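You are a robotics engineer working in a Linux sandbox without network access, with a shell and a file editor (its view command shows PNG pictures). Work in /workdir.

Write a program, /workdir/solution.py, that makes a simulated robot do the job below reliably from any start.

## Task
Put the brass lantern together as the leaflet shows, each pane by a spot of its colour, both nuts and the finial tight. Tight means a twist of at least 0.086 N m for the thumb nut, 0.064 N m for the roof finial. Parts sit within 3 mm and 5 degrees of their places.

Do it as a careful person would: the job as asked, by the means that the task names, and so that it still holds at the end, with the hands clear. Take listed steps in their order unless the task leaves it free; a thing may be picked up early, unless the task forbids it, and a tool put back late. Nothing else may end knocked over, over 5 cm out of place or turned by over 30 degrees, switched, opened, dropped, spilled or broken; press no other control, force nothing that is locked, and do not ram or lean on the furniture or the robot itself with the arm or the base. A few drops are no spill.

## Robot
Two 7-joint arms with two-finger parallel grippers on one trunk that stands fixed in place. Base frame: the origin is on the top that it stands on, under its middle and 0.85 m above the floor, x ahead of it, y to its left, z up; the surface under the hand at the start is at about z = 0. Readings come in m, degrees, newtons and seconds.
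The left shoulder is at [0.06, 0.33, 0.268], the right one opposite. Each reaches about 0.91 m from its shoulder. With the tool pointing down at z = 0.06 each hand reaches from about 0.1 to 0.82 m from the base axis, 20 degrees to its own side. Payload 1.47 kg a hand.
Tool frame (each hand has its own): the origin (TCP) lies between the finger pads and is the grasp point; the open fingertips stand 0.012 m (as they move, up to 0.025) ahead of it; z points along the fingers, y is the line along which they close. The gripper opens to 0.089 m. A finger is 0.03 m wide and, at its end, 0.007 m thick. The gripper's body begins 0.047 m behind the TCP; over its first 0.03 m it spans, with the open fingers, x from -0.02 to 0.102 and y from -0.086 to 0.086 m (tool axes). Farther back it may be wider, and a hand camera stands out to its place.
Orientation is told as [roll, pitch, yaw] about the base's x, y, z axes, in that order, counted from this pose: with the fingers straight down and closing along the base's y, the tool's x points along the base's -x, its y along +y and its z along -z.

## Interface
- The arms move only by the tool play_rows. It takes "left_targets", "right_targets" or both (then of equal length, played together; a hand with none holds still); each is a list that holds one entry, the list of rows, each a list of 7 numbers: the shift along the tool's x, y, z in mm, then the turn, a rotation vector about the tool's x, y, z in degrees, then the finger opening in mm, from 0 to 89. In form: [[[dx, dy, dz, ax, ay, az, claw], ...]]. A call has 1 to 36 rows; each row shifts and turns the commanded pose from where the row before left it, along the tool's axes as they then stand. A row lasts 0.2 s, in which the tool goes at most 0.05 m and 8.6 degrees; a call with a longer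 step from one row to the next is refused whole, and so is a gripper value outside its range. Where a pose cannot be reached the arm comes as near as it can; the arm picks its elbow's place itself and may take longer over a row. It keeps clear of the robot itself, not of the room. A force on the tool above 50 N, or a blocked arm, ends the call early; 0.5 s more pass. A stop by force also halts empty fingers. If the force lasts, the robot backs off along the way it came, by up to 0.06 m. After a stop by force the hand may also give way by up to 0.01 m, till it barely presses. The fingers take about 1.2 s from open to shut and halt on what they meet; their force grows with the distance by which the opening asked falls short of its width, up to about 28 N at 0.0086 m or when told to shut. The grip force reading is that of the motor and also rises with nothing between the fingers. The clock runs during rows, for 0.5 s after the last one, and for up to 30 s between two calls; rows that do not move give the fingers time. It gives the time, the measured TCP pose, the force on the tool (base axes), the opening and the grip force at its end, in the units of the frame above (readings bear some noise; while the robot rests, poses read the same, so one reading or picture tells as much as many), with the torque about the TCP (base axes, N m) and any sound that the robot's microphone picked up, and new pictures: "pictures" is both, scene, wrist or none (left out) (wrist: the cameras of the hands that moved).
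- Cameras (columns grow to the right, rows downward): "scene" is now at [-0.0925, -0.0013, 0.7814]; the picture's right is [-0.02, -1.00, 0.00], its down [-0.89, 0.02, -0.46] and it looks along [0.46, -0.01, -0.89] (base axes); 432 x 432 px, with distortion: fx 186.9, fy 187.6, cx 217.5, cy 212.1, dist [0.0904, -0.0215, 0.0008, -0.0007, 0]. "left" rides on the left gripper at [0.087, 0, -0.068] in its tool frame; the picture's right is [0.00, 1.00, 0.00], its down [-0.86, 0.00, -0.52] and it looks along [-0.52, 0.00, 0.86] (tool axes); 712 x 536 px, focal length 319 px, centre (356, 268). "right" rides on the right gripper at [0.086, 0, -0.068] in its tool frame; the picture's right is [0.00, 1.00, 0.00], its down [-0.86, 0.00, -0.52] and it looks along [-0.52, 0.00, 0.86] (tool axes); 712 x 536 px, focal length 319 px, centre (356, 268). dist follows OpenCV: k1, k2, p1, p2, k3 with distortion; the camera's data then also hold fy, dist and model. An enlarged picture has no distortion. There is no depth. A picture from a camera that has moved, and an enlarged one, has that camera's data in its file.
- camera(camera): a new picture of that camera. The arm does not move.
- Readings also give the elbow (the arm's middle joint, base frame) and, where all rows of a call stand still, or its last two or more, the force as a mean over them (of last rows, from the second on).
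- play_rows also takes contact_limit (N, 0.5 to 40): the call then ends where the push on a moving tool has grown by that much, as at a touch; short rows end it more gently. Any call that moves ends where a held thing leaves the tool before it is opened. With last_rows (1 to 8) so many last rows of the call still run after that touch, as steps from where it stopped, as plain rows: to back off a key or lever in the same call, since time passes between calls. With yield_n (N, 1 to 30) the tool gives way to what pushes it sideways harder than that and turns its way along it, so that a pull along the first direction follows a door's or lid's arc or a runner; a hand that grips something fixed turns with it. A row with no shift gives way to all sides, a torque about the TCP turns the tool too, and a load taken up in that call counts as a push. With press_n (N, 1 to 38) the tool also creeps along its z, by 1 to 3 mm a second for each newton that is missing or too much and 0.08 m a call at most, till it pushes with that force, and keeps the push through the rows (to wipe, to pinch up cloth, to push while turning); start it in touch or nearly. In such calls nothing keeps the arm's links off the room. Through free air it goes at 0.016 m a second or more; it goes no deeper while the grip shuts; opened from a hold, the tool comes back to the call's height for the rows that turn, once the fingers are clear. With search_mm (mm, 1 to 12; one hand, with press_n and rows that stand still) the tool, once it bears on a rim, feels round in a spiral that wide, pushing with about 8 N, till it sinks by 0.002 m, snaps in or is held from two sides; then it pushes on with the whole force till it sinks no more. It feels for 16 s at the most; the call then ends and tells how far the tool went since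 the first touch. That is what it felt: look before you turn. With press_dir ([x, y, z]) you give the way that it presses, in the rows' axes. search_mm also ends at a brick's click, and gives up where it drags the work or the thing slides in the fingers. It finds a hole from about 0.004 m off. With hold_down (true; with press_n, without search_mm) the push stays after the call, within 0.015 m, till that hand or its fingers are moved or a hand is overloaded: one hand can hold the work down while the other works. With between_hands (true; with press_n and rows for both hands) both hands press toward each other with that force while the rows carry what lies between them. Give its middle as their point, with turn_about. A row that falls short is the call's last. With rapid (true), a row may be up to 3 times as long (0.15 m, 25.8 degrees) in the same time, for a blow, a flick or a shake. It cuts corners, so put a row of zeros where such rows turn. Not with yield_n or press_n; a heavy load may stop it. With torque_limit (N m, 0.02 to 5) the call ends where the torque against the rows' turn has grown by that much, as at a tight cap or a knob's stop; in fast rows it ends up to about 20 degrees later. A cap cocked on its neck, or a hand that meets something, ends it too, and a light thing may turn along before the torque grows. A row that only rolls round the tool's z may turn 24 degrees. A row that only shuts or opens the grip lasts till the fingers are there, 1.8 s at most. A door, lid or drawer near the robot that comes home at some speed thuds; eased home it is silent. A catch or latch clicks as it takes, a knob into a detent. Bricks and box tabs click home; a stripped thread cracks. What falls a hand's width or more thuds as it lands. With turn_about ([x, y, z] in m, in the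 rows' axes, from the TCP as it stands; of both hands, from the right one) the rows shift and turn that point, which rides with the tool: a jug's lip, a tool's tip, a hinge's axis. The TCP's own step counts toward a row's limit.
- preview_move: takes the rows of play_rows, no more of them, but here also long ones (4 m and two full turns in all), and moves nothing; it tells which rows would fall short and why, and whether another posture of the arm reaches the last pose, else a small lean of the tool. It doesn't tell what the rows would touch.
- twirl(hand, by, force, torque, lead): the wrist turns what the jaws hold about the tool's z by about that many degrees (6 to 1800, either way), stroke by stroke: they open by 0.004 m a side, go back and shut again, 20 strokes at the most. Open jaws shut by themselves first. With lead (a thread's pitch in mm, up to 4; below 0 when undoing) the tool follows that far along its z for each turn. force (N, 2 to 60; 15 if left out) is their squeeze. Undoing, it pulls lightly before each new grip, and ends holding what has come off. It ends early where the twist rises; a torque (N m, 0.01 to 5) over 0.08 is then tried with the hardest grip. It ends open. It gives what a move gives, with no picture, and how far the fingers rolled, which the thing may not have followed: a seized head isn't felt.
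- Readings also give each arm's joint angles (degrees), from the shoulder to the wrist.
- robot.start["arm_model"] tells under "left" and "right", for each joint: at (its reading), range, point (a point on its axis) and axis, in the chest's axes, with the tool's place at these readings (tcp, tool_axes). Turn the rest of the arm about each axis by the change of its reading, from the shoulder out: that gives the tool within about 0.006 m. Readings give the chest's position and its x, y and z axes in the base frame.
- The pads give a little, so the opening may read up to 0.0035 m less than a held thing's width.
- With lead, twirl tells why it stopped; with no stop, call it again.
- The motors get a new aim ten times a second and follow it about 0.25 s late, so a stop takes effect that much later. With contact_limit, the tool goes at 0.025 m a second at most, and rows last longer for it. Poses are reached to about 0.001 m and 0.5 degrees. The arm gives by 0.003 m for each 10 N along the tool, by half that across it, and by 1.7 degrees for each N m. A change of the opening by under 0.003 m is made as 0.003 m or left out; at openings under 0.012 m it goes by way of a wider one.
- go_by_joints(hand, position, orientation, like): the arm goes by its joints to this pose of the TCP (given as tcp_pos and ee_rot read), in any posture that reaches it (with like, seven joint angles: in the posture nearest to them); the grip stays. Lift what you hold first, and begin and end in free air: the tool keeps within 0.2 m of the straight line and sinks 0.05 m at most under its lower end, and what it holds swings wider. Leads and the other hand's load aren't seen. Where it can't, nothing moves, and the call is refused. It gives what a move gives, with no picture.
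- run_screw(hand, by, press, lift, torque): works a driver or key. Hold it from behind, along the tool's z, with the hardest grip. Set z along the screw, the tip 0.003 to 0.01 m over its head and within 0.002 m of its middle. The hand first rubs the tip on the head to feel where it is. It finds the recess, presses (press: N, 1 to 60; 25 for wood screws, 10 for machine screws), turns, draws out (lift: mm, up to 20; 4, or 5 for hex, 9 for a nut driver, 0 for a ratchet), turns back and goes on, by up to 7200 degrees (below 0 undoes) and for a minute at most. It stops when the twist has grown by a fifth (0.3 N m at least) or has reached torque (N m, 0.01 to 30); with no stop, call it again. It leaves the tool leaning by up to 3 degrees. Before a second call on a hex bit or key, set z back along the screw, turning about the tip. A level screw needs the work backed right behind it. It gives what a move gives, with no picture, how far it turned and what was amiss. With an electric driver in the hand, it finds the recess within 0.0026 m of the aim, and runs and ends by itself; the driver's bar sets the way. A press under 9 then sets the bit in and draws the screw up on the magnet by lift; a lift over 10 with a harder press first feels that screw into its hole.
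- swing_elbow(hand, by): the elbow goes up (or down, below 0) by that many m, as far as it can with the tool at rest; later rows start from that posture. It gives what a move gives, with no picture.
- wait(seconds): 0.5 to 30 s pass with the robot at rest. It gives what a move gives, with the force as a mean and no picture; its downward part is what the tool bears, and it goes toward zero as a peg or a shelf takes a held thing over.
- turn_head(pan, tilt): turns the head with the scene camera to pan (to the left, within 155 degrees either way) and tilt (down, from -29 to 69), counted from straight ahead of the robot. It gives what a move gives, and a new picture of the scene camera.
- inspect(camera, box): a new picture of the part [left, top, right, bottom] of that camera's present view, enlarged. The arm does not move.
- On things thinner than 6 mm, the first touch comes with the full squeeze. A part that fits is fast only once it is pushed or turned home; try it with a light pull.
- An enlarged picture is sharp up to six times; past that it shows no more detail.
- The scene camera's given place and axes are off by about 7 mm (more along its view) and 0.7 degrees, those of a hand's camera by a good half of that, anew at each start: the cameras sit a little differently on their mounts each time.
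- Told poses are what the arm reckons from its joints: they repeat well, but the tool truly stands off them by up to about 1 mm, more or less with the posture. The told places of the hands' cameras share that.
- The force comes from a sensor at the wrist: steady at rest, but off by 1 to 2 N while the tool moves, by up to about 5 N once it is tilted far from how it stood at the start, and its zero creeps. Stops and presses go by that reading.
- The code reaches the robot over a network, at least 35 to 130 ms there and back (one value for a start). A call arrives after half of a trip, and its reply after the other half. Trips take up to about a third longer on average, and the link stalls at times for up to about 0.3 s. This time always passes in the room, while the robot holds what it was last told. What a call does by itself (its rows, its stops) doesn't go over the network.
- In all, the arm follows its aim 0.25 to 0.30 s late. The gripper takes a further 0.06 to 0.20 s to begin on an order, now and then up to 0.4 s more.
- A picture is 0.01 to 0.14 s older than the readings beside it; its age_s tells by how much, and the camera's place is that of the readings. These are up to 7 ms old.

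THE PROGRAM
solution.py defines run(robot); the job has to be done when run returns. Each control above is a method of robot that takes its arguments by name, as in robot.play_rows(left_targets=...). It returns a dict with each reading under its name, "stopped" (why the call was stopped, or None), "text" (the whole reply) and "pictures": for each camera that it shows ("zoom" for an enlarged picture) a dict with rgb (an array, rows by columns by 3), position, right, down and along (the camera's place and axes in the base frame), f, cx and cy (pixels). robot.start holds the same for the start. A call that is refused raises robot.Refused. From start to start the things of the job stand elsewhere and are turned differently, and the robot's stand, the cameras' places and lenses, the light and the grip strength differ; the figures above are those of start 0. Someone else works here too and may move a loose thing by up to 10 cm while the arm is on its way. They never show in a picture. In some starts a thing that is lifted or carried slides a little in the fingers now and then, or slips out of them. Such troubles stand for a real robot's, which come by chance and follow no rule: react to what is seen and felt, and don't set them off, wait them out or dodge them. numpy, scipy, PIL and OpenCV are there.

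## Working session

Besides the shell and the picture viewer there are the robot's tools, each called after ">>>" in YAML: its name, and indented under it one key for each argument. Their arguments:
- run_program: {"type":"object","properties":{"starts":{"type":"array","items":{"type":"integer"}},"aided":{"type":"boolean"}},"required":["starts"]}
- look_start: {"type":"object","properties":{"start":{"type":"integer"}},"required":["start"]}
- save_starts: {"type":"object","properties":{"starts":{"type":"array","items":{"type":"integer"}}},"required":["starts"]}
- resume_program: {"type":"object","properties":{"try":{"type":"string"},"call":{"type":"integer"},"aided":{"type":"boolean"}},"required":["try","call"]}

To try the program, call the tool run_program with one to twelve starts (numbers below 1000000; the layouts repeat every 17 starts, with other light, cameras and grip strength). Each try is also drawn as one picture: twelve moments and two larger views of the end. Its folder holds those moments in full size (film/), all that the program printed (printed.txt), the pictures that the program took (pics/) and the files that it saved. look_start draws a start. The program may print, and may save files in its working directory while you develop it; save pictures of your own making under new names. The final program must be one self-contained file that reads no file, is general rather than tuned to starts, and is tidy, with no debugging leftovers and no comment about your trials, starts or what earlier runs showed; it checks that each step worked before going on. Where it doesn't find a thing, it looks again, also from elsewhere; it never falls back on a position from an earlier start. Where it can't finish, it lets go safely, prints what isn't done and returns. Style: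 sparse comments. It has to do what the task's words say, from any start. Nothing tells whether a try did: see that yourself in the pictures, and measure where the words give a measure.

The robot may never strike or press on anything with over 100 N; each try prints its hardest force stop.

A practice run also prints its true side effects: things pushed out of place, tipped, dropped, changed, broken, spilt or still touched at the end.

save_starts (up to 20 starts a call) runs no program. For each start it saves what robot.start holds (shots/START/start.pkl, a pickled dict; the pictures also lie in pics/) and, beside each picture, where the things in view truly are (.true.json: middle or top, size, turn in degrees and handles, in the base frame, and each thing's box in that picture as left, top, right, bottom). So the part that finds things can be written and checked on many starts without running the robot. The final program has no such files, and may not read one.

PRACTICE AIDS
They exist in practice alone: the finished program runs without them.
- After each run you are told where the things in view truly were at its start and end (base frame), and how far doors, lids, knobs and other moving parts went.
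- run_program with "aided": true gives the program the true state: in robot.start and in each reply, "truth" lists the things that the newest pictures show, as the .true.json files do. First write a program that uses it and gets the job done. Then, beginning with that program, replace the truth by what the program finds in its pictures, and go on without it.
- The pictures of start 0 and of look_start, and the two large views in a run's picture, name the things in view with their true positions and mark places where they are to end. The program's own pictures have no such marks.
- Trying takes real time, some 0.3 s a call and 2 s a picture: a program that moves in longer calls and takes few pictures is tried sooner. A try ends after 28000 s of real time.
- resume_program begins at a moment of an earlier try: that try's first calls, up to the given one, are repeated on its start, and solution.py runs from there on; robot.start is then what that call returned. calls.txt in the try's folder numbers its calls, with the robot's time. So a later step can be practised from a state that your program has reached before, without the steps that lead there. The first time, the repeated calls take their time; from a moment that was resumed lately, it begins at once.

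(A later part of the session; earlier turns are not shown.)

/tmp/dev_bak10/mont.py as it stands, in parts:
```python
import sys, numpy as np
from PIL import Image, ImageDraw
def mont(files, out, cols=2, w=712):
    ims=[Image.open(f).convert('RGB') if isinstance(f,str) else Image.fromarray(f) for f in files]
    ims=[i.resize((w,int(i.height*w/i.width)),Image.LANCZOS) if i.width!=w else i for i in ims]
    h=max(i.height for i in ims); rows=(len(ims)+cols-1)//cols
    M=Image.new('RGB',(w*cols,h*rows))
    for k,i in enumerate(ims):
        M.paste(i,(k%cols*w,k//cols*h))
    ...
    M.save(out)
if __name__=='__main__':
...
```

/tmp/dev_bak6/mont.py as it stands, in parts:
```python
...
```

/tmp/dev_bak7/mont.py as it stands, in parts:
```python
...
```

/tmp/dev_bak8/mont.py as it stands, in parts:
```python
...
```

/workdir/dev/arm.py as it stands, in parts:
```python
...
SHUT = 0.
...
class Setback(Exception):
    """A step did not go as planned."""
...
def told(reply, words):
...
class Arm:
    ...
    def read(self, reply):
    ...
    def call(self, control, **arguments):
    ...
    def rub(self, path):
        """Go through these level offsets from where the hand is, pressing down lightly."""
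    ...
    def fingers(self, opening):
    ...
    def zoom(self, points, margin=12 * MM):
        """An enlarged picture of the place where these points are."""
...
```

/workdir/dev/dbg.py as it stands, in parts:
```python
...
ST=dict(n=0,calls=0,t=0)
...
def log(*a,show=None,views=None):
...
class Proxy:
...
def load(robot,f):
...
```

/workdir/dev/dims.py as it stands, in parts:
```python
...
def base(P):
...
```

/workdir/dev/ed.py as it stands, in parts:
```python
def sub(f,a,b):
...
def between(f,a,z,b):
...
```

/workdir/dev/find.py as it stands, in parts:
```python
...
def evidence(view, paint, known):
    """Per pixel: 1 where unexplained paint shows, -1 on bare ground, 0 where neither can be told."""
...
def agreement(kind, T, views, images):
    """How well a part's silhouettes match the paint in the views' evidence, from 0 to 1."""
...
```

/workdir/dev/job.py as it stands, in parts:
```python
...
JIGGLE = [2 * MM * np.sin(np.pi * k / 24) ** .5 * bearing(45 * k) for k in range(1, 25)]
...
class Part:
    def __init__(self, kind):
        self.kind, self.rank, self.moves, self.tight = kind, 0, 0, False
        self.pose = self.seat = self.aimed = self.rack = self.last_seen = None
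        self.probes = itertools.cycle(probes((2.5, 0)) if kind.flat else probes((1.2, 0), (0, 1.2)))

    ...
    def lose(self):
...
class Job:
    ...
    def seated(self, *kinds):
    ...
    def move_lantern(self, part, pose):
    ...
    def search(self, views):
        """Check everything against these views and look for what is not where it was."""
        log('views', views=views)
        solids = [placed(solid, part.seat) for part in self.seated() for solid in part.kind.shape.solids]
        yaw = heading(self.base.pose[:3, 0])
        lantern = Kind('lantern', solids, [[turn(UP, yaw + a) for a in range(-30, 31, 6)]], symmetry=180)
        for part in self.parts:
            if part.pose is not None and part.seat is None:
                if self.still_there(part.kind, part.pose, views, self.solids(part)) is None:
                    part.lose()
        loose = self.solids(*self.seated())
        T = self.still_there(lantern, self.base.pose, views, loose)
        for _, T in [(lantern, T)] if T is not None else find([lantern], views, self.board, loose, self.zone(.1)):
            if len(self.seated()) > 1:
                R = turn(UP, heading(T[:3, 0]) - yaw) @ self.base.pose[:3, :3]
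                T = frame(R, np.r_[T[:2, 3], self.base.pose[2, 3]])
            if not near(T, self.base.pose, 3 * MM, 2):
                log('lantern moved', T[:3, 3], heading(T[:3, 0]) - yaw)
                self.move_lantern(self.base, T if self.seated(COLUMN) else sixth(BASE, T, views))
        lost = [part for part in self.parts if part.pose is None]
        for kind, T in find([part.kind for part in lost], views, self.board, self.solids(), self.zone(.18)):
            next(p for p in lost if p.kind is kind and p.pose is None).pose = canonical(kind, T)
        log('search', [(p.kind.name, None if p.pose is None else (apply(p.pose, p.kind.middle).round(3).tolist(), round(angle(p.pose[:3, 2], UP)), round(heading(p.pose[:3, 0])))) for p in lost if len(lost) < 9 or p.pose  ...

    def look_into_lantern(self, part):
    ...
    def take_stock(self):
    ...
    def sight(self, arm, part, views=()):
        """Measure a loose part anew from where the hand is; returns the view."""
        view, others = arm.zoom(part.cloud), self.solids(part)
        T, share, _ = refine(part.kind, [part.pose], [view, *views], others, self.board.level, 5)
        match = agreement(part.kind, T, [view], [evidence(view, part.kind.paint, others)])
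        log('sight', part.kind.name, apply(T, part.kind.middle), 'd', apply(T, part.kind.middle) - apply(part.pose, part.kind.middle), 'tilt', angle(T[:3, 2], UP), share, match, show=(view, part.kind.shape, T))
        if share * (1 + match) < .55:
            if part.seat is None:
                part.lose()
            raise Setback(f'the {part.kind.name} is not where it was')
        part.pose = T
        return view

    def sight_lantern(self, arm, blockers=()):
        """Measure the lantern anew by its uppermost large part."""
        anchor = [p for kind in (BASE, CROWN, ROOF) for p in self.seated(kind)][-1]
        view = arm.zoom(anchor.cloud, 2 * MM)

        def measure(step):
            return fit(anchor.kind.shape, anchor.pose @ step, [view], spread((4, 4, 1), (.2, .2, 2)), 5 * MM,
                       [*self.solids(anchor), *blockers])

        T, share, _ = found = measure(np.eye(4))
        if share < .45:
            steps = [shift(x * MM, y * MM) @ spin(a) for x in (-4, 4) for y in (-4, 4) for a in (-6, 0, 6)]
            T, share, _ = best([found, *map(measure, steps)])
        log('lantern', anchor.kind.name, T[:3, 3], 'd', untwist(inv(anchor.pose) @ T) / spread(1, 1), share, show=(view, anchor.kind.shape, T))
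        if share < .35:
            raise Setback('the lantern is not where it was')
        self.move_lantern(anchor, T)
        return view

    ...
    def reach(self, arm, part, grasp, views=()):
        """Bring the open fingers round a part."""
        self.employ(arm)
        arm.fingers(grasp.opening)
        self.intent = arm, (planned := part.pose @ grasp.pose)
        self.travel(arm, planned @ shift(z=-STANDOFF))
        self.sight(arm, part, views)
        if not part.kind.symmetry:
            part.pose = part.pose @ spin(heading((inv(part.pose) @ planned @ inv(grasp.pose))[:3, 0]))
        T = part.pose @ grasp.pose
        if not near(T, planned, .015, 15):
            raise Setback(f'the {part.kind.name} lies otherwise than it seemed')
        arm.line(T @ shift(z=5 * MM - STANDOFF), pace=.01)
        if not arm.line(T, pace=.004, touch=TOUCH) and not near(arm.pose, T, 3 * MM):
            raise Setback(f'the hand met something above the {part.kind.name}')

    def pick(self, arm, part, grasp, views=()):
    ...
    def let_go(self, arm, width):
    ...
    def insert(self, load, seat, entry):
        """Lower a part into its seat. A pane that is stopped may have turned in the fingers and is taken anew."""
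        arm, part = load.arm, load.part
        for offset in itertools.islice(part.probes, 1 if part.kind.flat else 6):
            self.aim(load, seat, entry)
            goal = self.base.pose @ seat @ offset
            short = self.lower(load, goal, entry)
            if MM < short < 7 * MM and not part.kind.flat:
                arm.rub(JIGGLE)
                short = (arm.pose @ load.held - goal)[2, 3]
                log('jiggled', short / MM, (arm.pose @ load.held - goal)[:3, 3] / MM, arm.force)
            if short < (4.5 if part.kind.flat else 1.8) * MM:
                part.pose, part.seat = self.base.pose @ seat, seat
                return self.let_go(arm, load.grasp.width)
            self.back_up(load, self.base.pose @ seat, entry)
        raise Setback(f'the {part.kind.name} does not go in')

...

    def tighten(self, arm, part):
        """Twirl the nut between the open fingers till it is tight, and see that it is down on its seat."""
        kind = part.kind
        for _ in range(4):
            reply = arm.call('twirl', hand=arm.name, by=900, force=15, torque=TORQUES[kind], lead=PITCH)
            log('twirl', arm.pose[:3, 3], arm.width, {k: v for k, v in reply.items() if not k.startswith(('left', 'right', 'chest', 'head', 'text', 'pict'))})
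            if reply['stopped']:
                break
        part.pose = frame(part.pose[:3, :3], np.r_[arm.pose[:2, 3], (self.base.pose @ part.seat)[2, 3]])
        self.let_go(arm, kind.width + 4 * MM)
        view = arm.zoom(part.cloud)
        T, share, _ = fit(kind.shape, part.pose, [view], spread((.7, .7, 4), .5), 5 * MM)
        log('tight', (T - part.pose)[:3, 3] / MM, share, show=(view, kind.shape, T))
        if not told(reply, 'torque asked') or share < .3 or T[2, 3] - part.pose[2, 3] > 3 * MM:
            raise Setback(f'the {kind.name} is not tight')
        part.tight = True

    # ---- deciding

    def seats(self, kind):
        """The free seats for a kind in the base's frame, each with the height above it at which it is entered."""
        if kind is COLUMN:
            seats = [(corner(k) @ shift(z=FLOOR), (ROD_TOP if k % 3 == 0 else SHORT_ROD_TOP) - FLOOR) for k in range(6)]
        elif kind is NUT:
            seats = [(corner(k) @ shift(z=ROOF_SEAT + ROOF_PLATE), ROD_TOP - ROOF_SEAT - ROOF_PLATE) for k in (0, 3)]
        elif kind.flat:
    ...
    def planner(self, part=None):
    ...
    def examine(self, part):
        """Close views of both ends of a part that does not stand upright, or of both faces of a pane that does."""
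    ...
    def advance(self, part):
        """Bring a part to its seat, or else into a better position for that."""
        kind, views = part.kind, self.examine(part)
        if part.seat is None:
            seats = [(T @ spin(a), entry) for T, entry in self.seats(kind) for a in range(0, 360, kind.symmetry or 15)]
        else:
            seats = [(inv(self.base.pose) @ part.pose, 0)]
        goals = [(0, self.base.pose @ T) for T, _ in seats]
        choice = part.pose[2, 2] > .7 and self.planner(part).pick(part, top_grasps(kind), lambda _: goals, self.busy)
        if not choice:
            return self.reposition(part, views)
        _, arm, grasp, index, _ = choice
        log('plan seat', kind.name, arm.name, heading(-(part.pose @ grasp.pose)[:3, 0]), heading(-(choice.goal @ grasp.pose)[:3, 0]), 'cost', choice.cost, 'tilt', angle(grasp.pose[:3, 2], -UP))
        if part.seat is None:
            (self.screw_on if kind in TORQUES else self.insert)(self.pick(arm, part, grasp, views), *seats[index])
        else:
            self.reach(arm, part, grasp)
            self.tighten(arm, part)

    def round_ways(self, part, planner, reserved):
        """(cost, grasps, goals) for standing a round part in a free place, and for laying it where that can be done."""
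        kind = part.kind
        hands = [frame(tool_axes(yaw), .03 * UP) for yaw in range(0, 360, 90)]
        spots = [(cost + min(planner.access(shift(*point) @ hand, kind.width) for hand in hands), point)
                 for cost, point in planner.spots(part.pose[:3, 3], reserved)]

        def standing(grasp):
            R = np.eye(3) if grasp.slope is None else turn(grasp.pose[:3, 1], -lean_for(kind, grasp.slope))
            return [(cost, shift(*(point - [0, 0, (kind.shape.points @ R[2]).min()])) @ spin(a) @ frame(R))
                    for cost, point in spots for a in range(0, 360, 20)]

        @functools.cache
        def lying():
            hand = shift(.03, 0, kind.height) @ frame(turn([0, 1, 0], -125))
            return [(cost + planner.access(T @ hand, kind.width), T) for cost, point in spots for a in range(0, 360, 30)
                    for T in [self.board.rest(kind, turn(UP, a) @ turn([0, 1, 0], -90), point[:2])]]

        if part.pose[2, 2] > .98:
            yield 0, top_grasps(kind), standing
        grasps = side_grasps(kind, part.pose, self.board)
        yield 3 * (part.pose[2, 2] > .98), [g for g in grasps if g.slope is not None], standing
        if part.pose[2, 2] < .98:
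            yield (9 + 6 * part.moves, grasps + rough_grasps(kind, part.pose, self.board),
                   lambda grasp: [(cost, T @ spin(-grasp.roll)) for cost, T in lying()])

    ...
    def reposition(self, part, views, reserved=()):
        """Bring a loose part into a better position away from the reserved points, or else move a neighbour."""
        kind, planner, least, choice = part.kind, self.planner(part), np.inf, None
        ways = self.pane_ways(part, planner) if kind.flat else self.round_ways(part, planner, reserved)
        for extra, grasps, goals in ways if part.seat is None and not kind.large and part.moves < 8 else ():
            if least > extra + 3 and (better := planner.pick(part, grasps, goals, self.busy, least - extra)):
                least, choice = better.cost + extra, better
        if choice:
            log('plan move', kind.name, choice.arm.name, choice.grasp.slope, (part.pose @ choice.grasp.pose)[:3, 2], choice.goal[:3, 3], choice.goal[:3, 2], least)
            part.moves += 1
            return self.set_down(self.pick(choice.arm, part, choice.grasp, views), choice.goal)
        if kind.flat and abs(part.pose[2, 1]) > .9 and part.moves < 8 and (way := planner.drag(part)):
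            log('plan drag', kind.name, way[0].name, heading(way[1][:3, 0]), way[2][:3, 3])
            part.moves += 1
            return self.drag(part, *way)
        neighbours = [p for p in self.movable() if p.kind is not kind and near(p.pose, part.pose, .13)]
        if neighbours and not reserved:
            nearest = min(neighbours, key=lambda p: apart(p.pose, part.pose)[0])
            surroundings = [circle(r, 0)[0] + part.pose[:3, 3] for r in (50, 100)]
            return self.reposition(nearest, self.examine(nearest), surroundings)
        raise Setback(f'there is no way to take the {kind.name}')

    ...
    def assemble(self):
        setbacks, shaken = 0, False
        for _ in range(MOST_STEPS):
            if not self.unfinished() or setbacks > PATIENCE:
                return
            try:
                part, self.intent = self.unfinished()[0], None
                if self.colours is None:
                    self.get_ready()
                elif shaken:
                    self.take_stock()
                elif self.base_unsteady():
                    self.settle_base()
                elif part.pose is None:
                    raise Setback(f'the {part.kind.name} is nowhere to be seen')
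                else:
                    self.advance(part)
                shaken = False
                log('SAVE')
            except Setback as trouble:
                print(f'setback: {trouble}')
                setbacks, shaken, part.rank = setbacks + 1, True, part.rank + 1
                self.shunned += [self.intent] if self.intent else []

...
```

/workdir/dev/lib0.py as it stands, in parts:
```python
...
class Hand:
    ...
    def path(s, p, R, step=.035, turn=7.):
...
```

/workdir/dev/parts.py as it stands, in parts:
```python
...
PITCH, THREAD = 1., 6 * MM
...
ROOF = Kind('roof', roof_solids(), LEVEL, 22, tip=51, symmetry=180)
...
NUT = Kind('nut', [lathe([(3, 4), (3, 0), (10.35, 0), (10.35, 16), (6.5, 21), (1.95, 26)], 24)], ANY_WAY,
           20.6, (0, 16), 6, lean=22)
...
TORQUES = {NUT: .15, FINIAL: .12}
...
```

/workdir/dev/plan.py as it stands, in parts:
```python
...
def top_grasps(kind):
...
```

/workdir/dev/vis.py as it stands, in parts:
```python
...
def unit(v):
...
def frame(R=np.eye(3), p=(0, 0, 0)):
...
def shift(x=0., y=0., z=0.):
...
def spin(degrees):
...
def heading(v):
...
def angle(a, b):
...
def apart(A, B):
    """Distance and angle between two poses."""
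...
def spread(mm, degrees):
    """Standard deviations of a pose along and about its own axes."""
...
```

```bash
cd /workdir/dev; ls ../runs/049_start78/pics | tail -12; ls ../runs/049_start78/film; f=($(ls ../runs/049_start78/pics/*zoom*.png | tail -4)); g=($(ls ../runs/049_start78/pics/*scene*.png | tail -2)); python mont.py 3 600 ${f[@]} ${g[@]}
```

```text
797_scene.json
797_scene.png
798_zoom.json
798_zoom.png
800_scene.json
800_scene.png
801_zoom.json
801_zoom.png
803_scene.json
803_scene.png
804_zoom.json
804_zoom.png
00_1366s.png
01_1373s.png
02_1379s.png
03_1391s.png
04_1403s.png
05_1409s.png
06_1428s.png
07_1440s.png
08_1459s.png
09_1478s.png
10_1483s.png
11_1496s.png
```

View /workdir/pics/a.png

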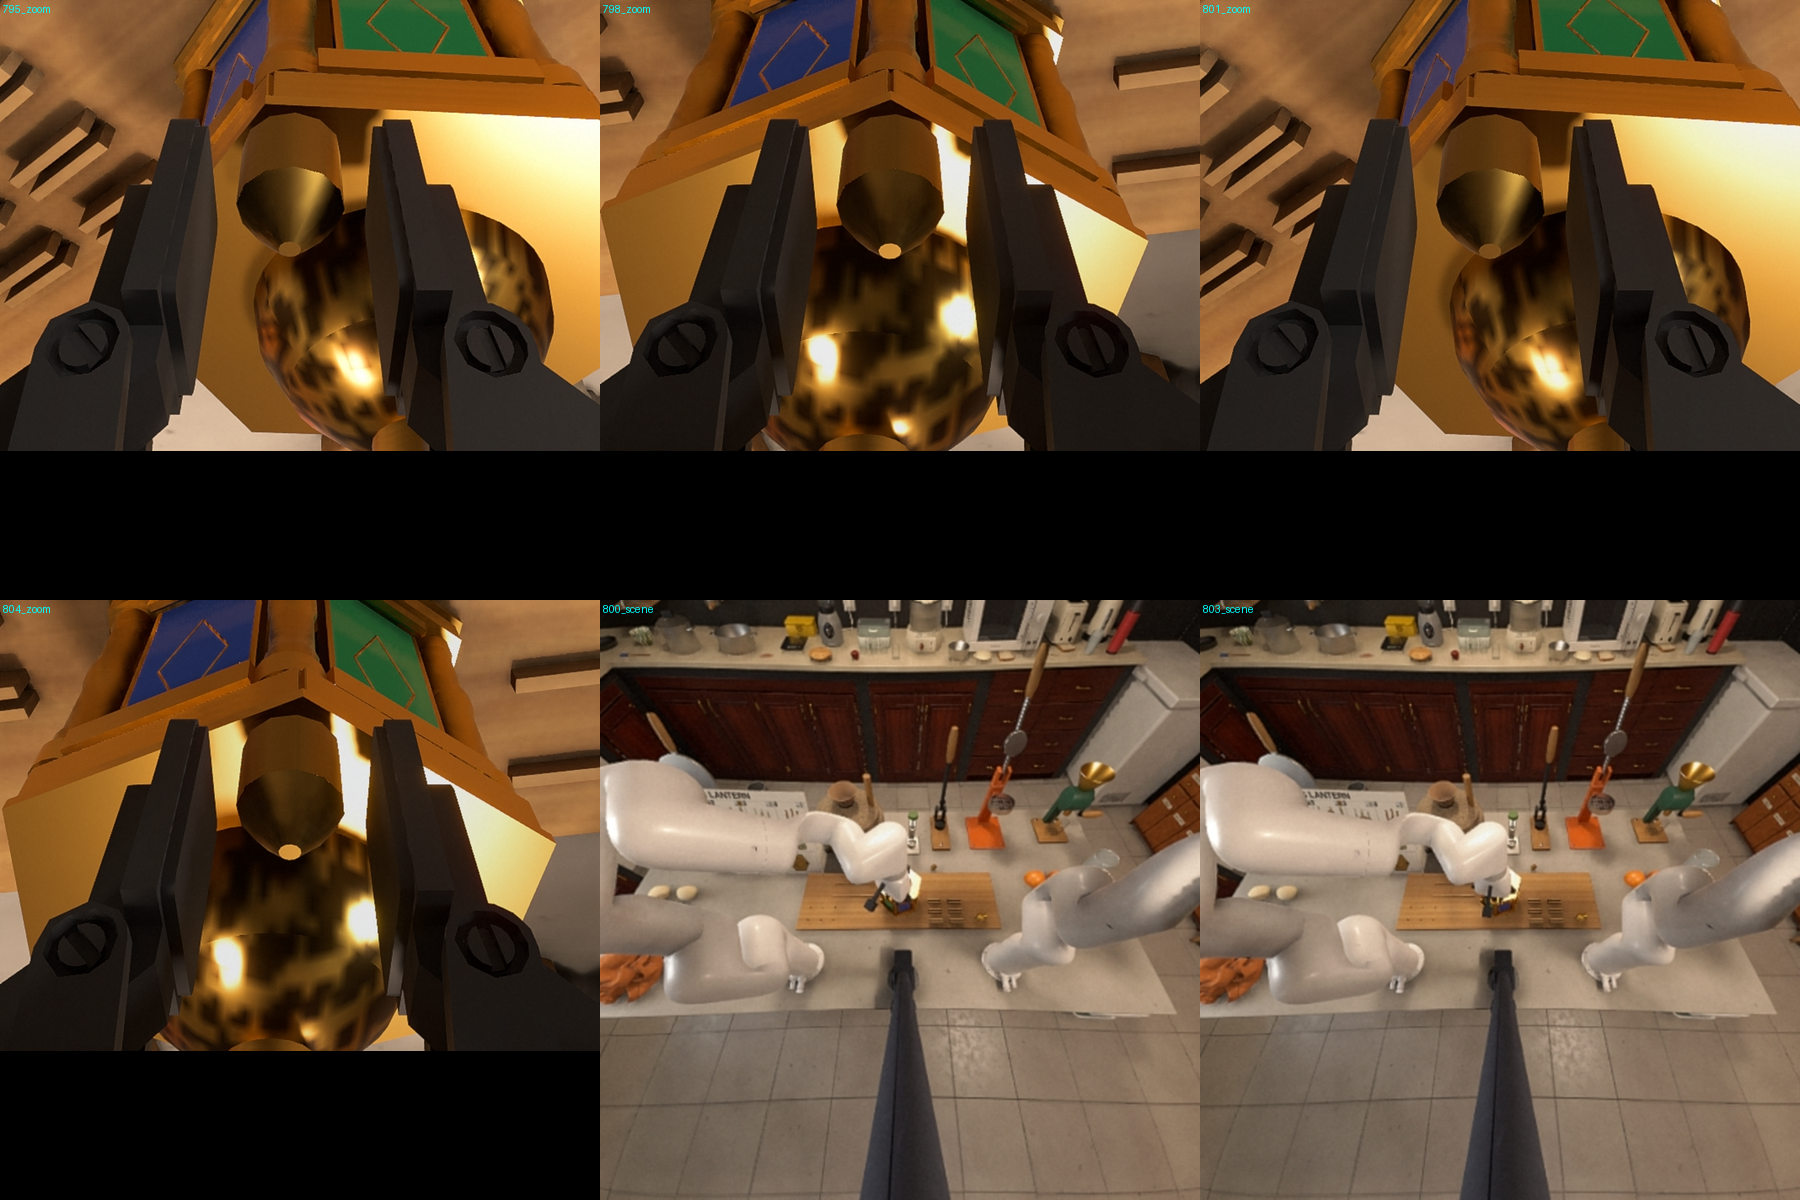

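```bash
cd /workdir; cat > solution.py <<'E'
import numpy as np
def run(robot):
    last=[None]
    def state(tag,r):
        t=robot.camera(camera='scene')
        o={x['name']:x for x in t['truth']}
        f=lambda n:(o[n]['centre'],o[n]['foot_top_z'],o[n]['yaw'])
        now=(f('lantern roof'),f('lantern base'))
        print(tag,r['left_tcp_pos'],r['left_ee_rot'][2],r['left_width'],r['left_ft_force'],*(('roof',*f('lantern roof'),'base',*f('lantern base')[::2]) if now!=last[0] else ()))
        last[0]=now
    state('start',robot.start)
    state('down',robot.play_rows(left_targets=[[[0,1.2,2.2,0,0,0,32]]]))
    for w,s in ((32,1),(32,-1),(36,1),(36,-1)):
        for k in range(4):
            state(w,robot.play_rows(left_targets=[[[0,0,0,0,0,s*15,w]]*3]))
E
```

```text
(no output)
```

>>> resume_program:
  try: "047_start78"
  call: 695
  aided: true

```text
start 78: the program ran to its end; ended at 1388 s after 35 calls; force stops 0; side effects: none; picture: runs/050_start78/film.png
truly, at the start (base frame, m): lantern base middle [0.233, 0.006, 0.075], turned -14.0 degrees; candle cup middle [0.212, 0.14, 0.024], turned -90.0 degrees; short candle middle [0.212, 0.2, 0.037], turned -90.0 degrees; lantern column middle [0.207, 0.345, 0.05], turned -90.0 degrees; lantern column middle [0.207, 0.3, 0.05], turned -90.0 degrees; lantern column middle [0.207, 0.255, 0.05], turned -90.0 degrees; lantern column middle [0.257, 0.345, 0.05], turned -90.0 degrees; lantern column middle [0.257, 0.3, 0.05], turned -90.0 degrees; lantern column middle [0.257, 0.255, 0.05], turned -90.0 degrees; slotted crown middle [0.332, 0.19, 0.024], turned -90.0 degrees; red pane middle [0.198, -0.195, 0.059], turned -90.0 degrees; green pane middle [0.238, -0.12, 0.059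], turned -90.0 degrees; blue pane middle [0.278, -0.195, 0.059], turned -90.0 degrees; red pane middle [0.278, -0.12, 0.059], turned -90.0 degrees; green pane middle [0.238, -0.195, 0.059], turned -90.0 degrees; blue pane middle [0.198, -0.12, 0.059], turned -90.0 degrees
truly, at the end (base frame, m): lantern base middle [0.293, 0.011, 0.075], turned -14.0 degrees; slotted crown middle [0.294, 0.01, 0.107], turned -74.0 degrees; green pane middle [0.253, 0.051, 0.075], turned 46.0 degrees; blue pane middle [0.239, -0.004, 0.075], turned -74.0 degrees; lantern roof middle [0.294, 0.01, 0.148], turned -14.0 degrees; thumb nut middle [0.229, 0.027, 0.144], turned 135.0 degrees; roof finial middle [0.21, -0.28, 0.027], turned -164.0 degrees; lantern board middle [0.292, 0.015, 0.013], turned -90.0 degrees; olive pitter plunger middle [0.55, -0.04, 0.173], slid to -0.0 (shut 0.0, open 0.044); quern stone middle [0.6, 0.208, 0.165], turned to 0.0 degrees (shut 0.0, open 360.0)
truly, parts that move: olive pitter plunger slides from 0 (shut) to 44 (open) mm: -0 at the start, -0 to -0 on the way, -0 at the end; quern stone turns from 0 (shut) to 360 (open) degrees: 0 at the start, 0 to 0 on the way, 0 at the end
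start [0.2295, 0.026, 0.1628] 166.3 0.0344 [-0.5, 0.1, 1.0] roof [0.294, 0.01, 0.148] [0.111, 0.186] -14.0 base [0.293, 0.011, 0.075] -14.0
down [0.2296, 0.0252, 0.1603] 165.8 0.0317 [-0.6, -0.1, 0.9]
32 [0.2296, 0.0251, 0.1604] 121.0 0.0317 [-0.1, -0.1, 1.0]
32 [0.2292, 0.0244, 0.1605] 76.0 0.0317 [-0.2, -0.1, 0.9]
32 [0.2296, 0.025, 0.16] 30.9 0.0317 [-0.2, -0.3, 0.7]
32 [0.23, 0.0251, 0.1608] -14.0 0.0317 [-0.3, -0.2, 1.0]
32 [0.2291, 0.0251, 0.1608] 31.1 0.0317 [0.1, -0.3, 0.9]
32 [0.2295, 0.0248, 0.1609] 76.3 0.0317 [0.0, -0.1, 1.0]
32 [0.2297, 0.0245, 0.1609] 121.1 0.0317 [0.1, 0.0, 0.9]
32 [0.2293, 0.0246, 0.16] 166.3 0.0317 [-0.4, 0.1, 0.9]
36 [0.2294, 0.0245, 0.1601] 120.9 0.0355 [-0.2, -0.2, 1.2]
36 [0.2292, 0.0242, 0.1601] 75.7 0.0355 [-0.2, -0.2, 0.9]
36 [0.2289, 0.0246, 0.161] 30.8 0.0355 [0.0, 0.1, 0.6]
36 [0.2293, 0.0249, 0.1605] -14.0 0.0355 [-0.4, -0.3, 0.8]
36 [0.2291, 0.0246, 0.1606] 31.1 0.0355 [-0.2, -0.2, 1.0]
36 [0.2296, 0.0251, 0.1602] 76.1 0.0355 [-0.1, -0.1, 0.7]
36 [0.2287, 0.0248, 0.1609] 121.2 0.0355 [-0.2, 0.0, 0.7]
36 [0.2295, 0.025, 0.1608] 166.3 0.0355 [-0.4, -0.2, 0.7]
```

```bash
cd /workdir; sed -n 120,290p dev/plan.py; grep -h twirl runs/04[47]*/log.txt | python3 -c "
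import sys,re
t=0;o=[]
for l in sys.stdin:
    t+=float(re.search(r\"rolled': ([-\d.]+)\",l).group(1))
    if 'torque asked' in l: o.append(int(t)); t=0
print(sorted(o))"
```

```text
def lean_for(kind, slope):
    """Tilt at which a part held from the side is set down, so that the hand stays clear of the ground."""
    return np.clip(35 - slope, 0, kind.lean)


def clearance(T, width, points):
    """Least gap between the points and the hand on its way along its z axis to T."""
    p = apply(inv(T), points)
    p = p[(np.abs(p[:, :2]) < .19).all(1) & (p[:, 2] < .1)]
    p[:, 1] = np.abs(p[:, 1])
    low, high = hand_blocks(width).transpose(1, 0, 2)
    low[:, 2], high[0, 2] = -1, high[0, 2] - 4 * MM
    p, low, high = (a.astype(np.float32).T for a in (p, low, high))
    gaps = np.maximum(low[..., None] - p[:, None], p[:, None] - high[..., None]).clip(0)
    return np.sqrt((gaps ** 2).sum(0).min(initial=1))


Choice = collections.namedtuple('Choice', 'cost arm grasp index goal')


class Planner:
    """Finds an arm, a grasp and a goal for one part, clear of the obstacle points."""

    def __init__(self, arms, board, obstacles, shunned, hang=0.):
        self.arms, self.board, self.obstacles, self.shunned = arms, board, obstacles, shunned
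        self.height = obstacles[:, 2].max() + .055 + max(hang, .035)
        self.tree = cKDTree(obstacles)
        self.feet = np.vstack([np.linspace(arm.shoulder * [1, 1, 0], arm.shoulder, 14) for arm in arms])
        self.known = {}

    def beyond(self, points):
        """How far points reach past the board's far edge and past its ends, where the counter is crowded."""
        x, y, _ = apply(inv(self.board.pose), points).T
        return x - self.board.half[0], np.abs(y) - self.board.half[1]

    def trespass(self, points, margin):
        """Cost of having points near or past the board's far edge, below the tops of the things there."""
        return max((self.beyond(points)[0] - np.interp(points[:, 2], [.2, .26], [0, .09])).max() + margin, 0) / .012

    def hand_cost(self, T, width, opening):
        key = (T[:3] + 1e-6).round(4).tobytes(), opening
            corners = np.vstack([apply(T, hand_shape(round(w / MM)).points) for w in (width, opening)])
            cost, (far, aside) = np.inf, self.beyond(corners)
            if (corners[:, 2] - self.board.level(corners, 0)).min() > .5 * MM and far.max() < FAR_LIMIT:
                close = self.obstacles[self.tree.query_ball_point(apply(T, [.02, 0, -.06]), .17)]
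                gap = min(clearance(T, opening, close), clearance(T, opening, self.feet) - .06)
                if gap > 1.5 * MM:
                    cost = (4 * max(1 - gap / .015, 0) ** 2 + max(3.5 * MM - gap, 0) / (.3 * MM)
                            + max(self.trespass(corners - back * T[:3, 2], .01) for back in (0, STANDOFF))
                            + np.minimum(aside - .08, CLUTTER - corners[:, 2]).clip(0).max() / .01)
            self.known[key] = cost

    def room(self, arm, T, joints):
        links = arm.links(joints)
        far, aside = self.beyond(links)
        gaps = [links[:, 2] - np.interp(aside, [0, .05], [BOARD_TOP, CLUTTER]), self.tree.query(links)[0],
                np.interp(links[:, 2], [.17, .27], [.065, FAR_LIMIT]) - far]
        return min(min(map(np.min, gaps)) - LINK, arm.room(T, joints))

    def reach(self, arm, T):
        """Cost of having this arm at T, and the step by which it rises from there."""
        key = (T[:3] + 1e-6).round(4).tobytes(), arm
            self.known[key], back = (np.inf, None), T @ shift(z=-STANDOFF)
            low = arm.solve(T)
            if low is not None and self.room(arm, T, low) > 0 and (middle := arm.solve(back, low)) is not None:
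                postures = [(T, low), (back, middle)]
                postures += [arm.way_up(P, joints, self.height, 0) for P, joints in postures]
                if all(postures) and (gap := min(self.room(arm, *posture) for posture in postures)) > 0:
                    cost = (3 * max(1 - gap / .03, 0) + ((arm.distance(T) - .38) / .2) ** 2
                            + self.trespass(arm.links(middle)[8:], LINK) + strain(low)
                            + sum(7 for other, P in self.shunned if other is arm and near(P, T, .02, 20)))
                    self.known[key] = cost, (postures[2][0] - T)[:3, 3]

    def goal(self, arm, grasp, goals, limit=np.inf):
        """Cost and index of the cheapest of the (cost, pose of the part) goals."""
        choice = None
        for index, (cost, pose) in enumerate(goals):
            T = pose @ grasp.pose
            if cost < limit:
                cost += self.hand_cost(T, grasp.width, grasp.width + RELEASE)
            if cost < limit:
                cost += self.reach(arm, T)[0]
            if cost < limit:
                limit, choice = cost, index
        return limit, choice

    def taking(self, arm, part, grasp):
        """Cost of reaching a part and of getting it out, and the grasp with the way out."""
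        T, cloud = part.pose @ grasp.pose, part.cloud[::4] + LIFT * UP
        cost, along = self.reach(arm, T)[0], unit(part.pose[:3, 2] * [1, 1, 0])

        def gap(start, step):
            return min(self.tree.query(cloud + start + step * share, distance_upper_bound=.01)[0].min()
                       for share in np.linspace(.07, 1, 12))

        fallen = part.kind.flat and not racked(part.kind, part.pose)
        for length in (0, .04, -.04, .07, -.07) if fallen and cost < np.inf else (0,):
            draw = along * length
            more, step = self.reach(arm, shift(*draw) @ T)
            if more < np.inf and gap(draw, step) > 4 * MM and (not length or gap(0, draw) > 1.5 * MM):
                squeeze = self.hand_cost(shift(*draw + LIFT * UP) @ T, grasp.width, grasp.width) if length else 0
                if squeeze < np.inf:
                    return max(cost, more) + squeeze + abs(length) / .02, grasp._replace(draw=draw)
        return np.inf, grasp

    def pick(self, part, grasps, goals, busy, least=np.inf):
        """The cheapest choice of an arm, a grasp and one of goals(grasp) that costs less than `least`, or None."""
        order, choice = itertools.count(), None
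        picks = [(grasp.cost + self.hand_cost(part.pose @ grasp.pose, grasp.width, grasp.opening)
                  + .5 * (arm is not busy), next(order), arm, grasp, False) for grasp in grasps for arm in self.arms]
        heapq.heapify(picks)
        while picks and picks[0][0] + 1.5 < least:
            cost, _, arm, grasp, reached = heapq.heappop(picks)
            if not reached:
                more, grasp = self.taking(arm, part, grasp)
                heapq.heappush(picks, (cost + more, next(order), arm, grasp, True))
                continue
            rest, index = self.goal(arm, grasp, goals(grasp), least - cost)
            if index is not None:
                least = cost + rest
                choice = Choice(least, arm, grasp, index, goals(grasp)[index][1])
        return choice

    def drag(self, part):
        """The arm, the pose of the shut fingers on a pane that lies flat and the step that takes it into the open."""
        middle, cloud, steps = apply(part.pose, part.kind.middle), part.cloud, []
        beside = cKDTree(self.obstacles[self.obstacles[:, 2] > cloud[:, 2].min() + MM, :2])
        for direction, length in itertools.product(range(0, 360, 15), (.02, .04, .06, .08)):
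            step = bearing(direction) * length
            gaps = [beside.query((cloud + step * share)[:, :2])[0].min() for share in np.linspace(0, 1, 9)]
            if (min(gaps) > min(gaps[0], 5 * MM) - MM and gaps[-1] > gaps[0] + 5 * MM
                    and self.board.level(middle + step, -.02) == self.board.level(middle)):
                steps.append((length / .04 + 10 * max(1 - gaps[-1] / .03, 0), shift(*step)))
        options = [(np.inf, None)]
        for arm, yaw, pitch in itertools.product(self.arms, range(0, 360, 30), (0, 15, -15, 30, -30)):
            T = frame(tool_axes(yaw, pitch), middle + part.kind.width / 2 * UP)
            press = Grasp(T @ shift(PAD * np.sign(T[2, 0].round(3)), 0, -fingertip(0)), 0, 0, 0)
            cost = abs(pitch) / 15 + self.goal(arm, press, [(0, np.eye(4))])[0]
            more, index = self.goal(arm, press, steps, options[-1][0] - cost) if cost < options[-1][0] else (0, None)
            if index is not None:
                options.append((cost + more, (arm, press.pose, steps[index][1])))
        return options[-1][1]

    def access(self, T, width):
        """Cost of taking a part with the hand at T."""
        return self.hand_cost(T, width, width + .012) + min(self.reach(arm, T)[0] for arm in self.arms)

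    def spots(self, origin, reserved, room=.035, count=14):
        """Free places on the board as (cost, point), the roomy and near ones first."""
        x, y = (np.arange(.03 - half, half - .029, .01) for half in self.board.half)
        points = apply(self.board.pose, [(a, b, BOARD_TOP) for a in x for b in y])
        taken = np.vstack([self.obstacles[self.obstacles[:, 2] > BOARD_TOP + MM], *reserved])
        free = cKDTree(taken[:, :2]).query(points[:, :2])[0]
        cost = np.linalg.norm(points - origin, axis=1) / .3 + 3 * np.maximum(1 - (free - room) / .04, 0)
        cost += np.where(free > room, 0, np.inf) + np.maximum(.05 - self.board.inside(points), 0) / .02
        found = []
        while len(found) < count and cost.min() < np.inf:
            found.append((cost.min(), points[cost.argmin()]))
            cost[np.linalg.norm(points - found[-1][1], axis=1) < .03] = np.inf
        return found
[21, 1080, 1092, 1115, 2067, 2110, 2132, 2133, 2139, 2140, 2143, 2146, 2149, 2149, 2151, 2153, 2153, 2153, 2156, 2157, 2158, 2158, 2160, 2166, 2168, 2169, 2172, 2172, 2172, 2173, 2173, 2174, 2174, 2175, 2175, 2179, 2179, 2180, 2181, 2181, 2183, 2193, 2194, 2194, 2194, 2194, 2198, 2212, 2213]
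```

```bash
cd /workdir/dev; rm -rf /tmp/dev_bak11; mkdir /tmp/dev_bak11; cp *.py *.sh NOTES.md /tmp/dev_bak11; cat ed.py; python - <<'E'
from ed import *
sub('plan.py',"""        cost, along = self.reach(arm, T)[0], unit(part.pose[:3, 2] * [1, 1, 0])
""","""        cost, along = self.reach(arm, T)[0], unit(part.pose[:3, 2] * [1, 1, 0])
        if part.seat is not None:
            return cost, grasp
""")
sub('job.py',"self.kind, self.rank, self.moves, self.tight = kind, 0, 0, False","self.kind, self.rank, self.moves, self.turned, self.tight = kind, 0, 0, 0, False")
sub('job.py',"""        match = agreement(part.kind, T, [view], [evidence(view, part.kind.paint, others)])
        log('sight'""","""        match = agreement(part.kind, T, [view], [evidence(view, part.kind.paint, others)]) if part.seat is None else .7
        log('sight'""")
sub('job.py',"""            raise Setback('the lantern is not where it was')
        self.move_lantern(anchor, T)
""","""            raise Setback('the lantern is not where it was')
        self.move_lantern(anchor, shift(z=(anchor.pose - T)[2, 3] * (anchor.kind is ROOF)) @ T)
""")
sub('job.py',"""            if MM < short < 7 * MM and not part.kind.flat:
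""","""            if (short > MM or part.kind is ROOF) and short < 7 * MM and not part.kind.flat:
""")
between('job.py',"    def tighten(self, arm, part):","    # ---- deciding",'''    def take_hold(self, part):
        """Bring the open fingers of a hand round a part that is in its seat; returns the arm."""
        choice = self.planner(part).pick(part, top_grasps(part.kind), lambda _: [(0, part.pose)], self.busy)
        if not choice:
            raise Setback(f'there is no way to take the {part.kind.name}')
        self.reach(choice.arm, part, choice.grasp)
        return choice.arm

    def tighten(self, arm, part):
        """Twirl the nut between the open fingers till it is tight, and see that it is down on its seat."""
        kind = part.kind
        for _ in range(4):
            reply = arm.call('twirl', hand=arm.name, by=900, force=15, torque=TORQUES[kind], lead=PITCH)
            part.turned += reply.get('fingers rolled', 0)
            log('twirl', arm.pose[:3, 3], arm.width, {k: v for k, v in reply.items() if not k.startswith(('left', 'right', 'chest', 'head', 'text', 'pict'))})
            if reply['stopped']:
                break
        part.pose = frame(part.pose[:3, :3], np.r_[arm.pose[:2, 3], (self.base.pose @ part.seat)[2, 3]])
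        self.let_go(arm, kind.width + 4 * MM)
        view = arm.zoom(part.cloud)
        T, share, _ = fit(kind.shape, part.pose, [view], spread((.7, .7, 4), .5), 5 * MM)
        log('tight', (T - part.pose)[:3, 3] / MM, share, part.turned, show=(view, kind.shape, T))
        if not told(reply, 'torque asked') or share < .3:
            raise Setback(f'the {kind.name} is not tight')
        thread_left = THREAD - part.turned / 360 * PITCH * MM
        if (T - part.pose)[2, 3] > (1.2 if thread_left > MM else 2.5) * MM:
            part.pose = T
            if kind is NUT:
                self.free_roof()
            raise Setback(f'the {kind.name} stopped above its seat')
        part.tight = True

    def free_roof(self):
        """Ease the nuts and shake down a roof that has caught on the rods."""
        for nut in self.seated(NUT):
            arm, nut.tight = self.take_hold(nut), False
            reply = arm.call('twirl', hand=arm.name, by=-270, force=30, torque=2 * TORQUES[NUT], lead=-PITCH)
            nut.turned -= abs(reply.get('fingers rolled', 0))
            log('ease', arm.pose[:3, 3], arm.width, {k: v for k, v in reply.items() if not k.startswith(('left', 'right', 'chest', 'head', 'text', 'pict'))})
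            self.let_go(arm, NUT.width + 4 * MM)
        arm = self.take_hold(*self.seated(ROOF))
        arm.fingers(SHUT)
        log('free', arm.pose[:3, 3], arm.width, arm.force)
        arm.rub(JIGGLE)
        log('freed', arm.pose[:3, 3], arm.width, arm.force)
        self.let_go(arm, ROOF.width)

''')
between('job.py',"        kind, views = part.kind, self.examine(part)\n        if part.seat is None:","    def round_ways",'''        kind, views = part.kind, self.examine(part)
        seats = [(T @ spin(a), entry) for T, entry in self.seats(kind) for a in range(0, 360, kind.symmetry or 15)]
        goals = [(0, self.base.pose @ T) for T, _ in seats]
        choice = part.pose[2, 2] > .7 and self.planner(part).pick(part, top_grasps(kind), lambda _: goals, self.busy)
        if not choice:
            return self.reposition(part, views)
        _, arm, grasp, index, _ = choice
        log('plan seat', kind.name, arm.name, heading(-(part.pose @ grasp.pose)[:3, 0]), heading(-(choice.goal @ grasp.pose)[:3, 0]), 'cost', choice.cost, 'tilt', angle(grasp.pose[:3, 2], -UP))
        (self.screw_on if kind in TORQUES else self.insert)(self.pick(arm, part, grasp, views), *seats[index])

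''')
sub('job.py',"""                else:
                    self.advance(part)
""","""                elif part.seat is None:
                    self.advance(part)
                else:
                    self.tighten(self.take_hold(part), part)
""")
sub('job.py',"if part.seat is None and not kind.large and part.moves < 8 else ():","if not kind.large and part.moves < 8 else ():")
E
grep -n "def tighten" -B3 -A3 job.py; grep -n "def free_roof" -A22 job.py | tail -8; grep -n "def round_ways" -B4 job.py; grep -n "def refine" -A32 find.py
```

```text
def sub(f,a,b):
    s=open(f).read(); assert s.count(a)==1,(f,a[:60],s.count(a)); open(f,'w').write(s.replace(a,b))
def between(f,a,z,b):
    s=open(f).read(); assert s.count(a)==1,(f,a[:60],s.count(a)); i=s.index(a); j=s.index(z,i) if z else len(s); open(f,'w').write(s[:i]+b+s[j:])
525-        self.reach(choice.arm, part, choice.grasp)
526-        return choice.arm
527-
528:    def tighten(self, arm, part):
529-        """Twirl the nut between the open fingers till it is tight, and see that it is down on its seat."""
530-        kind = part.kind
531-        for _ in range(4):
567-    # ---- deciding
568-
569-    def seats(self, kind):
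570-        """The free seats for a kind in the base's frame, each with the height above it at which it is entered."""
571-        if kind is COLUMN:
572-            seats = [(corner(k) @ shift(z=FLOOR), (ROD_TOP if k % 3 == 0 else SHORT_ROD_TOP) - FLOOR) for k in range(6)]
573-        elif kind is NUT:
574-            seats = [(corner(k) @ shift(z=ROOF_SEAT + ROOF_PLATE), ROD_TOP - ROOF_SEAT - ROOF_PLATE) for k in (0, 3)]
607-        _, arm, grasp, index, _ = choice
608-        log('plan seat', kind.name, arm.name, heading(-(part.pose @ grasp.pose)[:3, 0]), heading(-(choice.goal @ grasp.pose)[:3, 0]), 'cost', choice.cost, 'tilt', angle(grasp.pose[:3, 2], -UP))
609-        (self.screw_on if kind in TORQUES else self.insert)(self.pick(arm, part, grasp, views), *seats[index])
610-
611:    def round_ways(self, part, planner, reserved):
160:def refine(kind, guesses, views, others, level, restarts=0):
161-    """The best fit of a loose part that may lie or lean in any way."""
162-    views = [view for view in views if view.shows(apply(guesses[0], kind.middle), 0)]
163-    others = [(shape, T) for shape, T in others if np.linalg.norm((T - guesses[0])[:2, 3]) < .13]
164-
165-    def fits(T, restarts):
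166-        tilt = 1.5 if abs(T[2, 2]) > .998 and not kind.large else 15
167-        prior, pivot, around = spread(8, (tilt, tilt, tilt if kind.symmetry else .5)), shift(*kind.middle), others
168-        if racked(kind, T):
169-            prior, pivot, around = spread((8, 8, .01), (2, .01, 5)), np.eye(4), [*others, (RACK, T)]
170-        points = apply(T, kind.shape.points)
171-        low = (points[:, 2] - level(points)).min() < 4 * MM
172-        grounded = not kind.symmetry or kind.flat and low and not racked(kind, T)
173-        steps = np.random.default_rng(0).normal(size=(restarts, 6)) * np.minimum(prior, spread(1.8, 2.5))
174-        return [fit(kind.shape, start, views, prior, 6 * MM, around, pivot, level if grounded else None,
175-                    500 if kind.large else 250) for start in (T, *(T @ pivot @ twist(s) @ inv(pivot) for s in steps))]
176-
177-    found = best(f for T in guesses for f in fits(T, restarts))
178-    if kind in (CUP, CANDLE, NUT):
179-        found = best([found, *fits(found.pose @ shift(z=kind.band[1]) @ frame(DOWN), restarts // 2)])
180-    return found._replace(pose=sixth(kind, found.pose, views, others)) if kind is ROOF else found
181-
182-
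183-def fill_paint(kind, T, views, images):
184-    """The pose near T at which a part's silhouettes best match the paint, whatever it rests on."""
185-    def moved(x):
186-        return T @ shift(*kind.middle) @ twist(x * spread(10, 15)) @ shift(*-kind.middle)
187-    options = dict(initial_simplex=np.vstack([np.zeros(6), np.eye(6)]), maxfev=200)
188-    return moved(minimize(lambda x: -agreement(kind, moved(x), views, images), np.zeros(6), method='Nelder-Mead',
189-                          options=options).x)
190-
191-
192-def top_shown(kind, T, view):
```

```bash
cd /workdir/dev; python - <<'E'
from ed import *
sub('job.py',"""[evidence(view, part.kind.paint, others)]) if part.seat is None else .7
""","""[evidence(view, part.kind.paint, others)])
""")
sub('job.py',"""            if part.seat is None:
                part.lose()
            raise Setback(f'the {part.kind.name} is not where it was')
        part.pose = T
        return view
""","""            part.lose()
            raise Setback(f'the {part.kind.name} is not where it was')
        part.pose = T
        return view

    def sight_fitted(self, arm, part, doubt):
        \"\"\"Measure a part on the lantern, which may be `doubt` mm to the side; returns how high it stands proud.\"\"\"
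        view, prior = arm.zoom(part.cloud), spread((doubt, doubt, 4), .5)
        T, share, _ = fit(part.kind.shape, part.pose, [view], prior, 5 * MM)
        log('fitted', part.kind.name, (T - part.pose)[:3, 3] / MM, share, part.turned, show=(view, part.kind.shape, T))
        if share < .3:
            raise Setback(f'the {part.kind.name} is not to be seen in its place')
        part.pose = T
        return (T - self.base.pose @ part.seat)[2, 3]
""")
sub('job.py',"""        self.sight(arm, part, views)
        if not part.kind.symmetry:""","""        if part.seat is None:
            self.sight(arm, part, views)
        else:
            self.sight_fitted(arm, part, 3)
        if not part.kind.symmetry:""")
between('job.py',"        view = arm.zoom(part.cloud)\n        T, share, _ = fit(kind.shape, part.pose, [view], spread((.7","    def free_roof",'''        if not told(reply, 'torque asked'):
            raise Setback(f'the {kind.name} is not tight')
        thread_left = THREAD - part.turned / 360 * PITCH * MM
        if self.sight_fitted(arm, part, .7) > (1.2 if thread_left > MM else 2.5) * MM:
            if kind is NUT:
                self.free_roof()
            raise Setback(f'the {kind.name} stopped above its seat')
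        part.tight = True

''')
E
cat > ../solution.py <<'E'
import sys; sys.path.insert(0,'/workdir/dev')
from dbg import *
def run(robot):
    r0=robot.start
    job=load(Proxy(robot),'/workdir/runs/047_start78/state0666.pkl'); ST['calls']=695
    try:
        D=pickle.load(open('/workdir/runs/047_start78/o075.pkl','rb'))
        for p,(k,pose,seat) in zip(job.parts,D['before']): p.pose,p.seat=pose,seat
        arm=job.arms[0]; job.busy=arm
        for a in job.arms: a.read(r0); a.aim=a.pose
        arm.claw=.0346
        nut=[p for p in job.parts if p.kind is J.NUT and p.pose is None][0]
        nut.seat=min((T for T,_ in job.seats(J.NUT)),key=lambda T:J.apart(job.base.pose@T,arm.pose)[0]); nut.pose=job.base.pose@nut.seat
        try: job.tighten(arm,nut)
        except J.Setback as e: print('setback',e); job.take_stock()
        job.assemble()
    except Exception: print(traceback.format_exc()[-500:])
E
sed -i 's/^    for p,x in zip(job.parts,d\[.parts.\]):$/&/' dbg.py; python -c "
from dbg import *"
```

```text
(no output)
```

>>> resume_program:
  try: "047_start78"
  call: 695

```text
start 78: the program ran to its end; ended at 2159 s after 153 calls; force stops 0; side effects: none; picture: runs/051_start78/film.png
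truly, at the start (base frame, m): lantern base middle [0.233, 0.006, 0.075], turned -14.0 degrees; candle cup middle [0.212, 0.14, 0.024], turned -90.0 degrees; short candle middle [0.212, 0.2, 0.037], turned -90.0 degrees; lantern column middle [0.207, 0.345, 0.05], turned -90.0 degrees; lantern column middle [0.207, 0.3, 0.05], turned -90.0 degrees; lantern column middle [0.207, 0.255, 0.05], turned -90.0 degrees; lantern column middle [0.257, 0.345, 0.05], turned -90.0 degrees; lantern column middle [0.257, 0.3, 0.05], turned -90.0 degrees; lantern column middle [0.257, 0.255, 0.05], turned -90.0 degrees; slotted crown middle [0.332, 0.19, 0.024], turned -90.0 degrees; red pane middle [0.198, -0.195, 0.059], turned -90.0 degrees; green pane middle [0.238, -0.12, 0.059], turned -90.0 degrees; blue pane middle [0.278, -0.195, 0.059], turned -90.0 degrees; red pane middle [0.278, -0.12, 0.059], turned -90.0 degrees; green pane middle [0.238, -0.195, 0.059], turned -90.0 degrees; blue pane middle [0.198, -0.12, 0.059], turned -90.0 degrees
truly, at the end (base frame, m): lantern base middle [0.293, 0.011, 0.075], turned -15.0 degrees; lantern column middle [0.339, 0.058, 0.065], turned -155.0 degrees; lantern column middle [0.276, 0.074, 0.065], turned 161.0 degrees; slotted crown middle [0.294, 0.01, 0.107], turned -74.0 degrees; green pane middle [0.254, 0.051, 0.075], turned 45.0 degrees; blue pane middle [0.239, -0.004, 0.075], turned -75.0 degrees; lantern roof middle [0.294, 0.01, 0.148], turned -14.0 degrees; thumb nut middle [0.229, 0.027, 0.138], turned 100.0 degrees; thumb nut middle [0.357, -0.006, 0.138], turned 147.0 degrees; roof finial middle [0.294, 0.01, 0.198], turned 129.0 degrees; lantern board middle [0.292, 0.015, 0.013], turned -90.0 degrees;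 olive pitter plunger middle [0.55, -0.04, 0.173], slid to -0.0 (shut 0.0, open 0.044); quern stone middle [0.6, 0.208, 0.165], turned to 0.0 degrees (shut 0.0, open 360.0)
truly, parts that move: olive pitter plunger slides from 0 (shut) to 44 (open) mm: -0 at the start, -0 to -0 on the way, -0 at the end; quern stone turns from 0 (shut) to 360 (open) degrees: 0 at the start, 0 to 0 on the way, 0 at the end; coffee mill crank turns from 0 (shut) to 360 (open) degrees: 0 at the start, 0 to 0 on the way, 0 at the end; orange press lever turns from 0 (shut) to 115 (open) degrees: 115 at the start, 115 to 115 on the way, 115 at the end; nut cracker lever turns from 0 (shut) to 115 (open) degrees: 115 at the start, 115 to 115 on the way, 115 at the end
```

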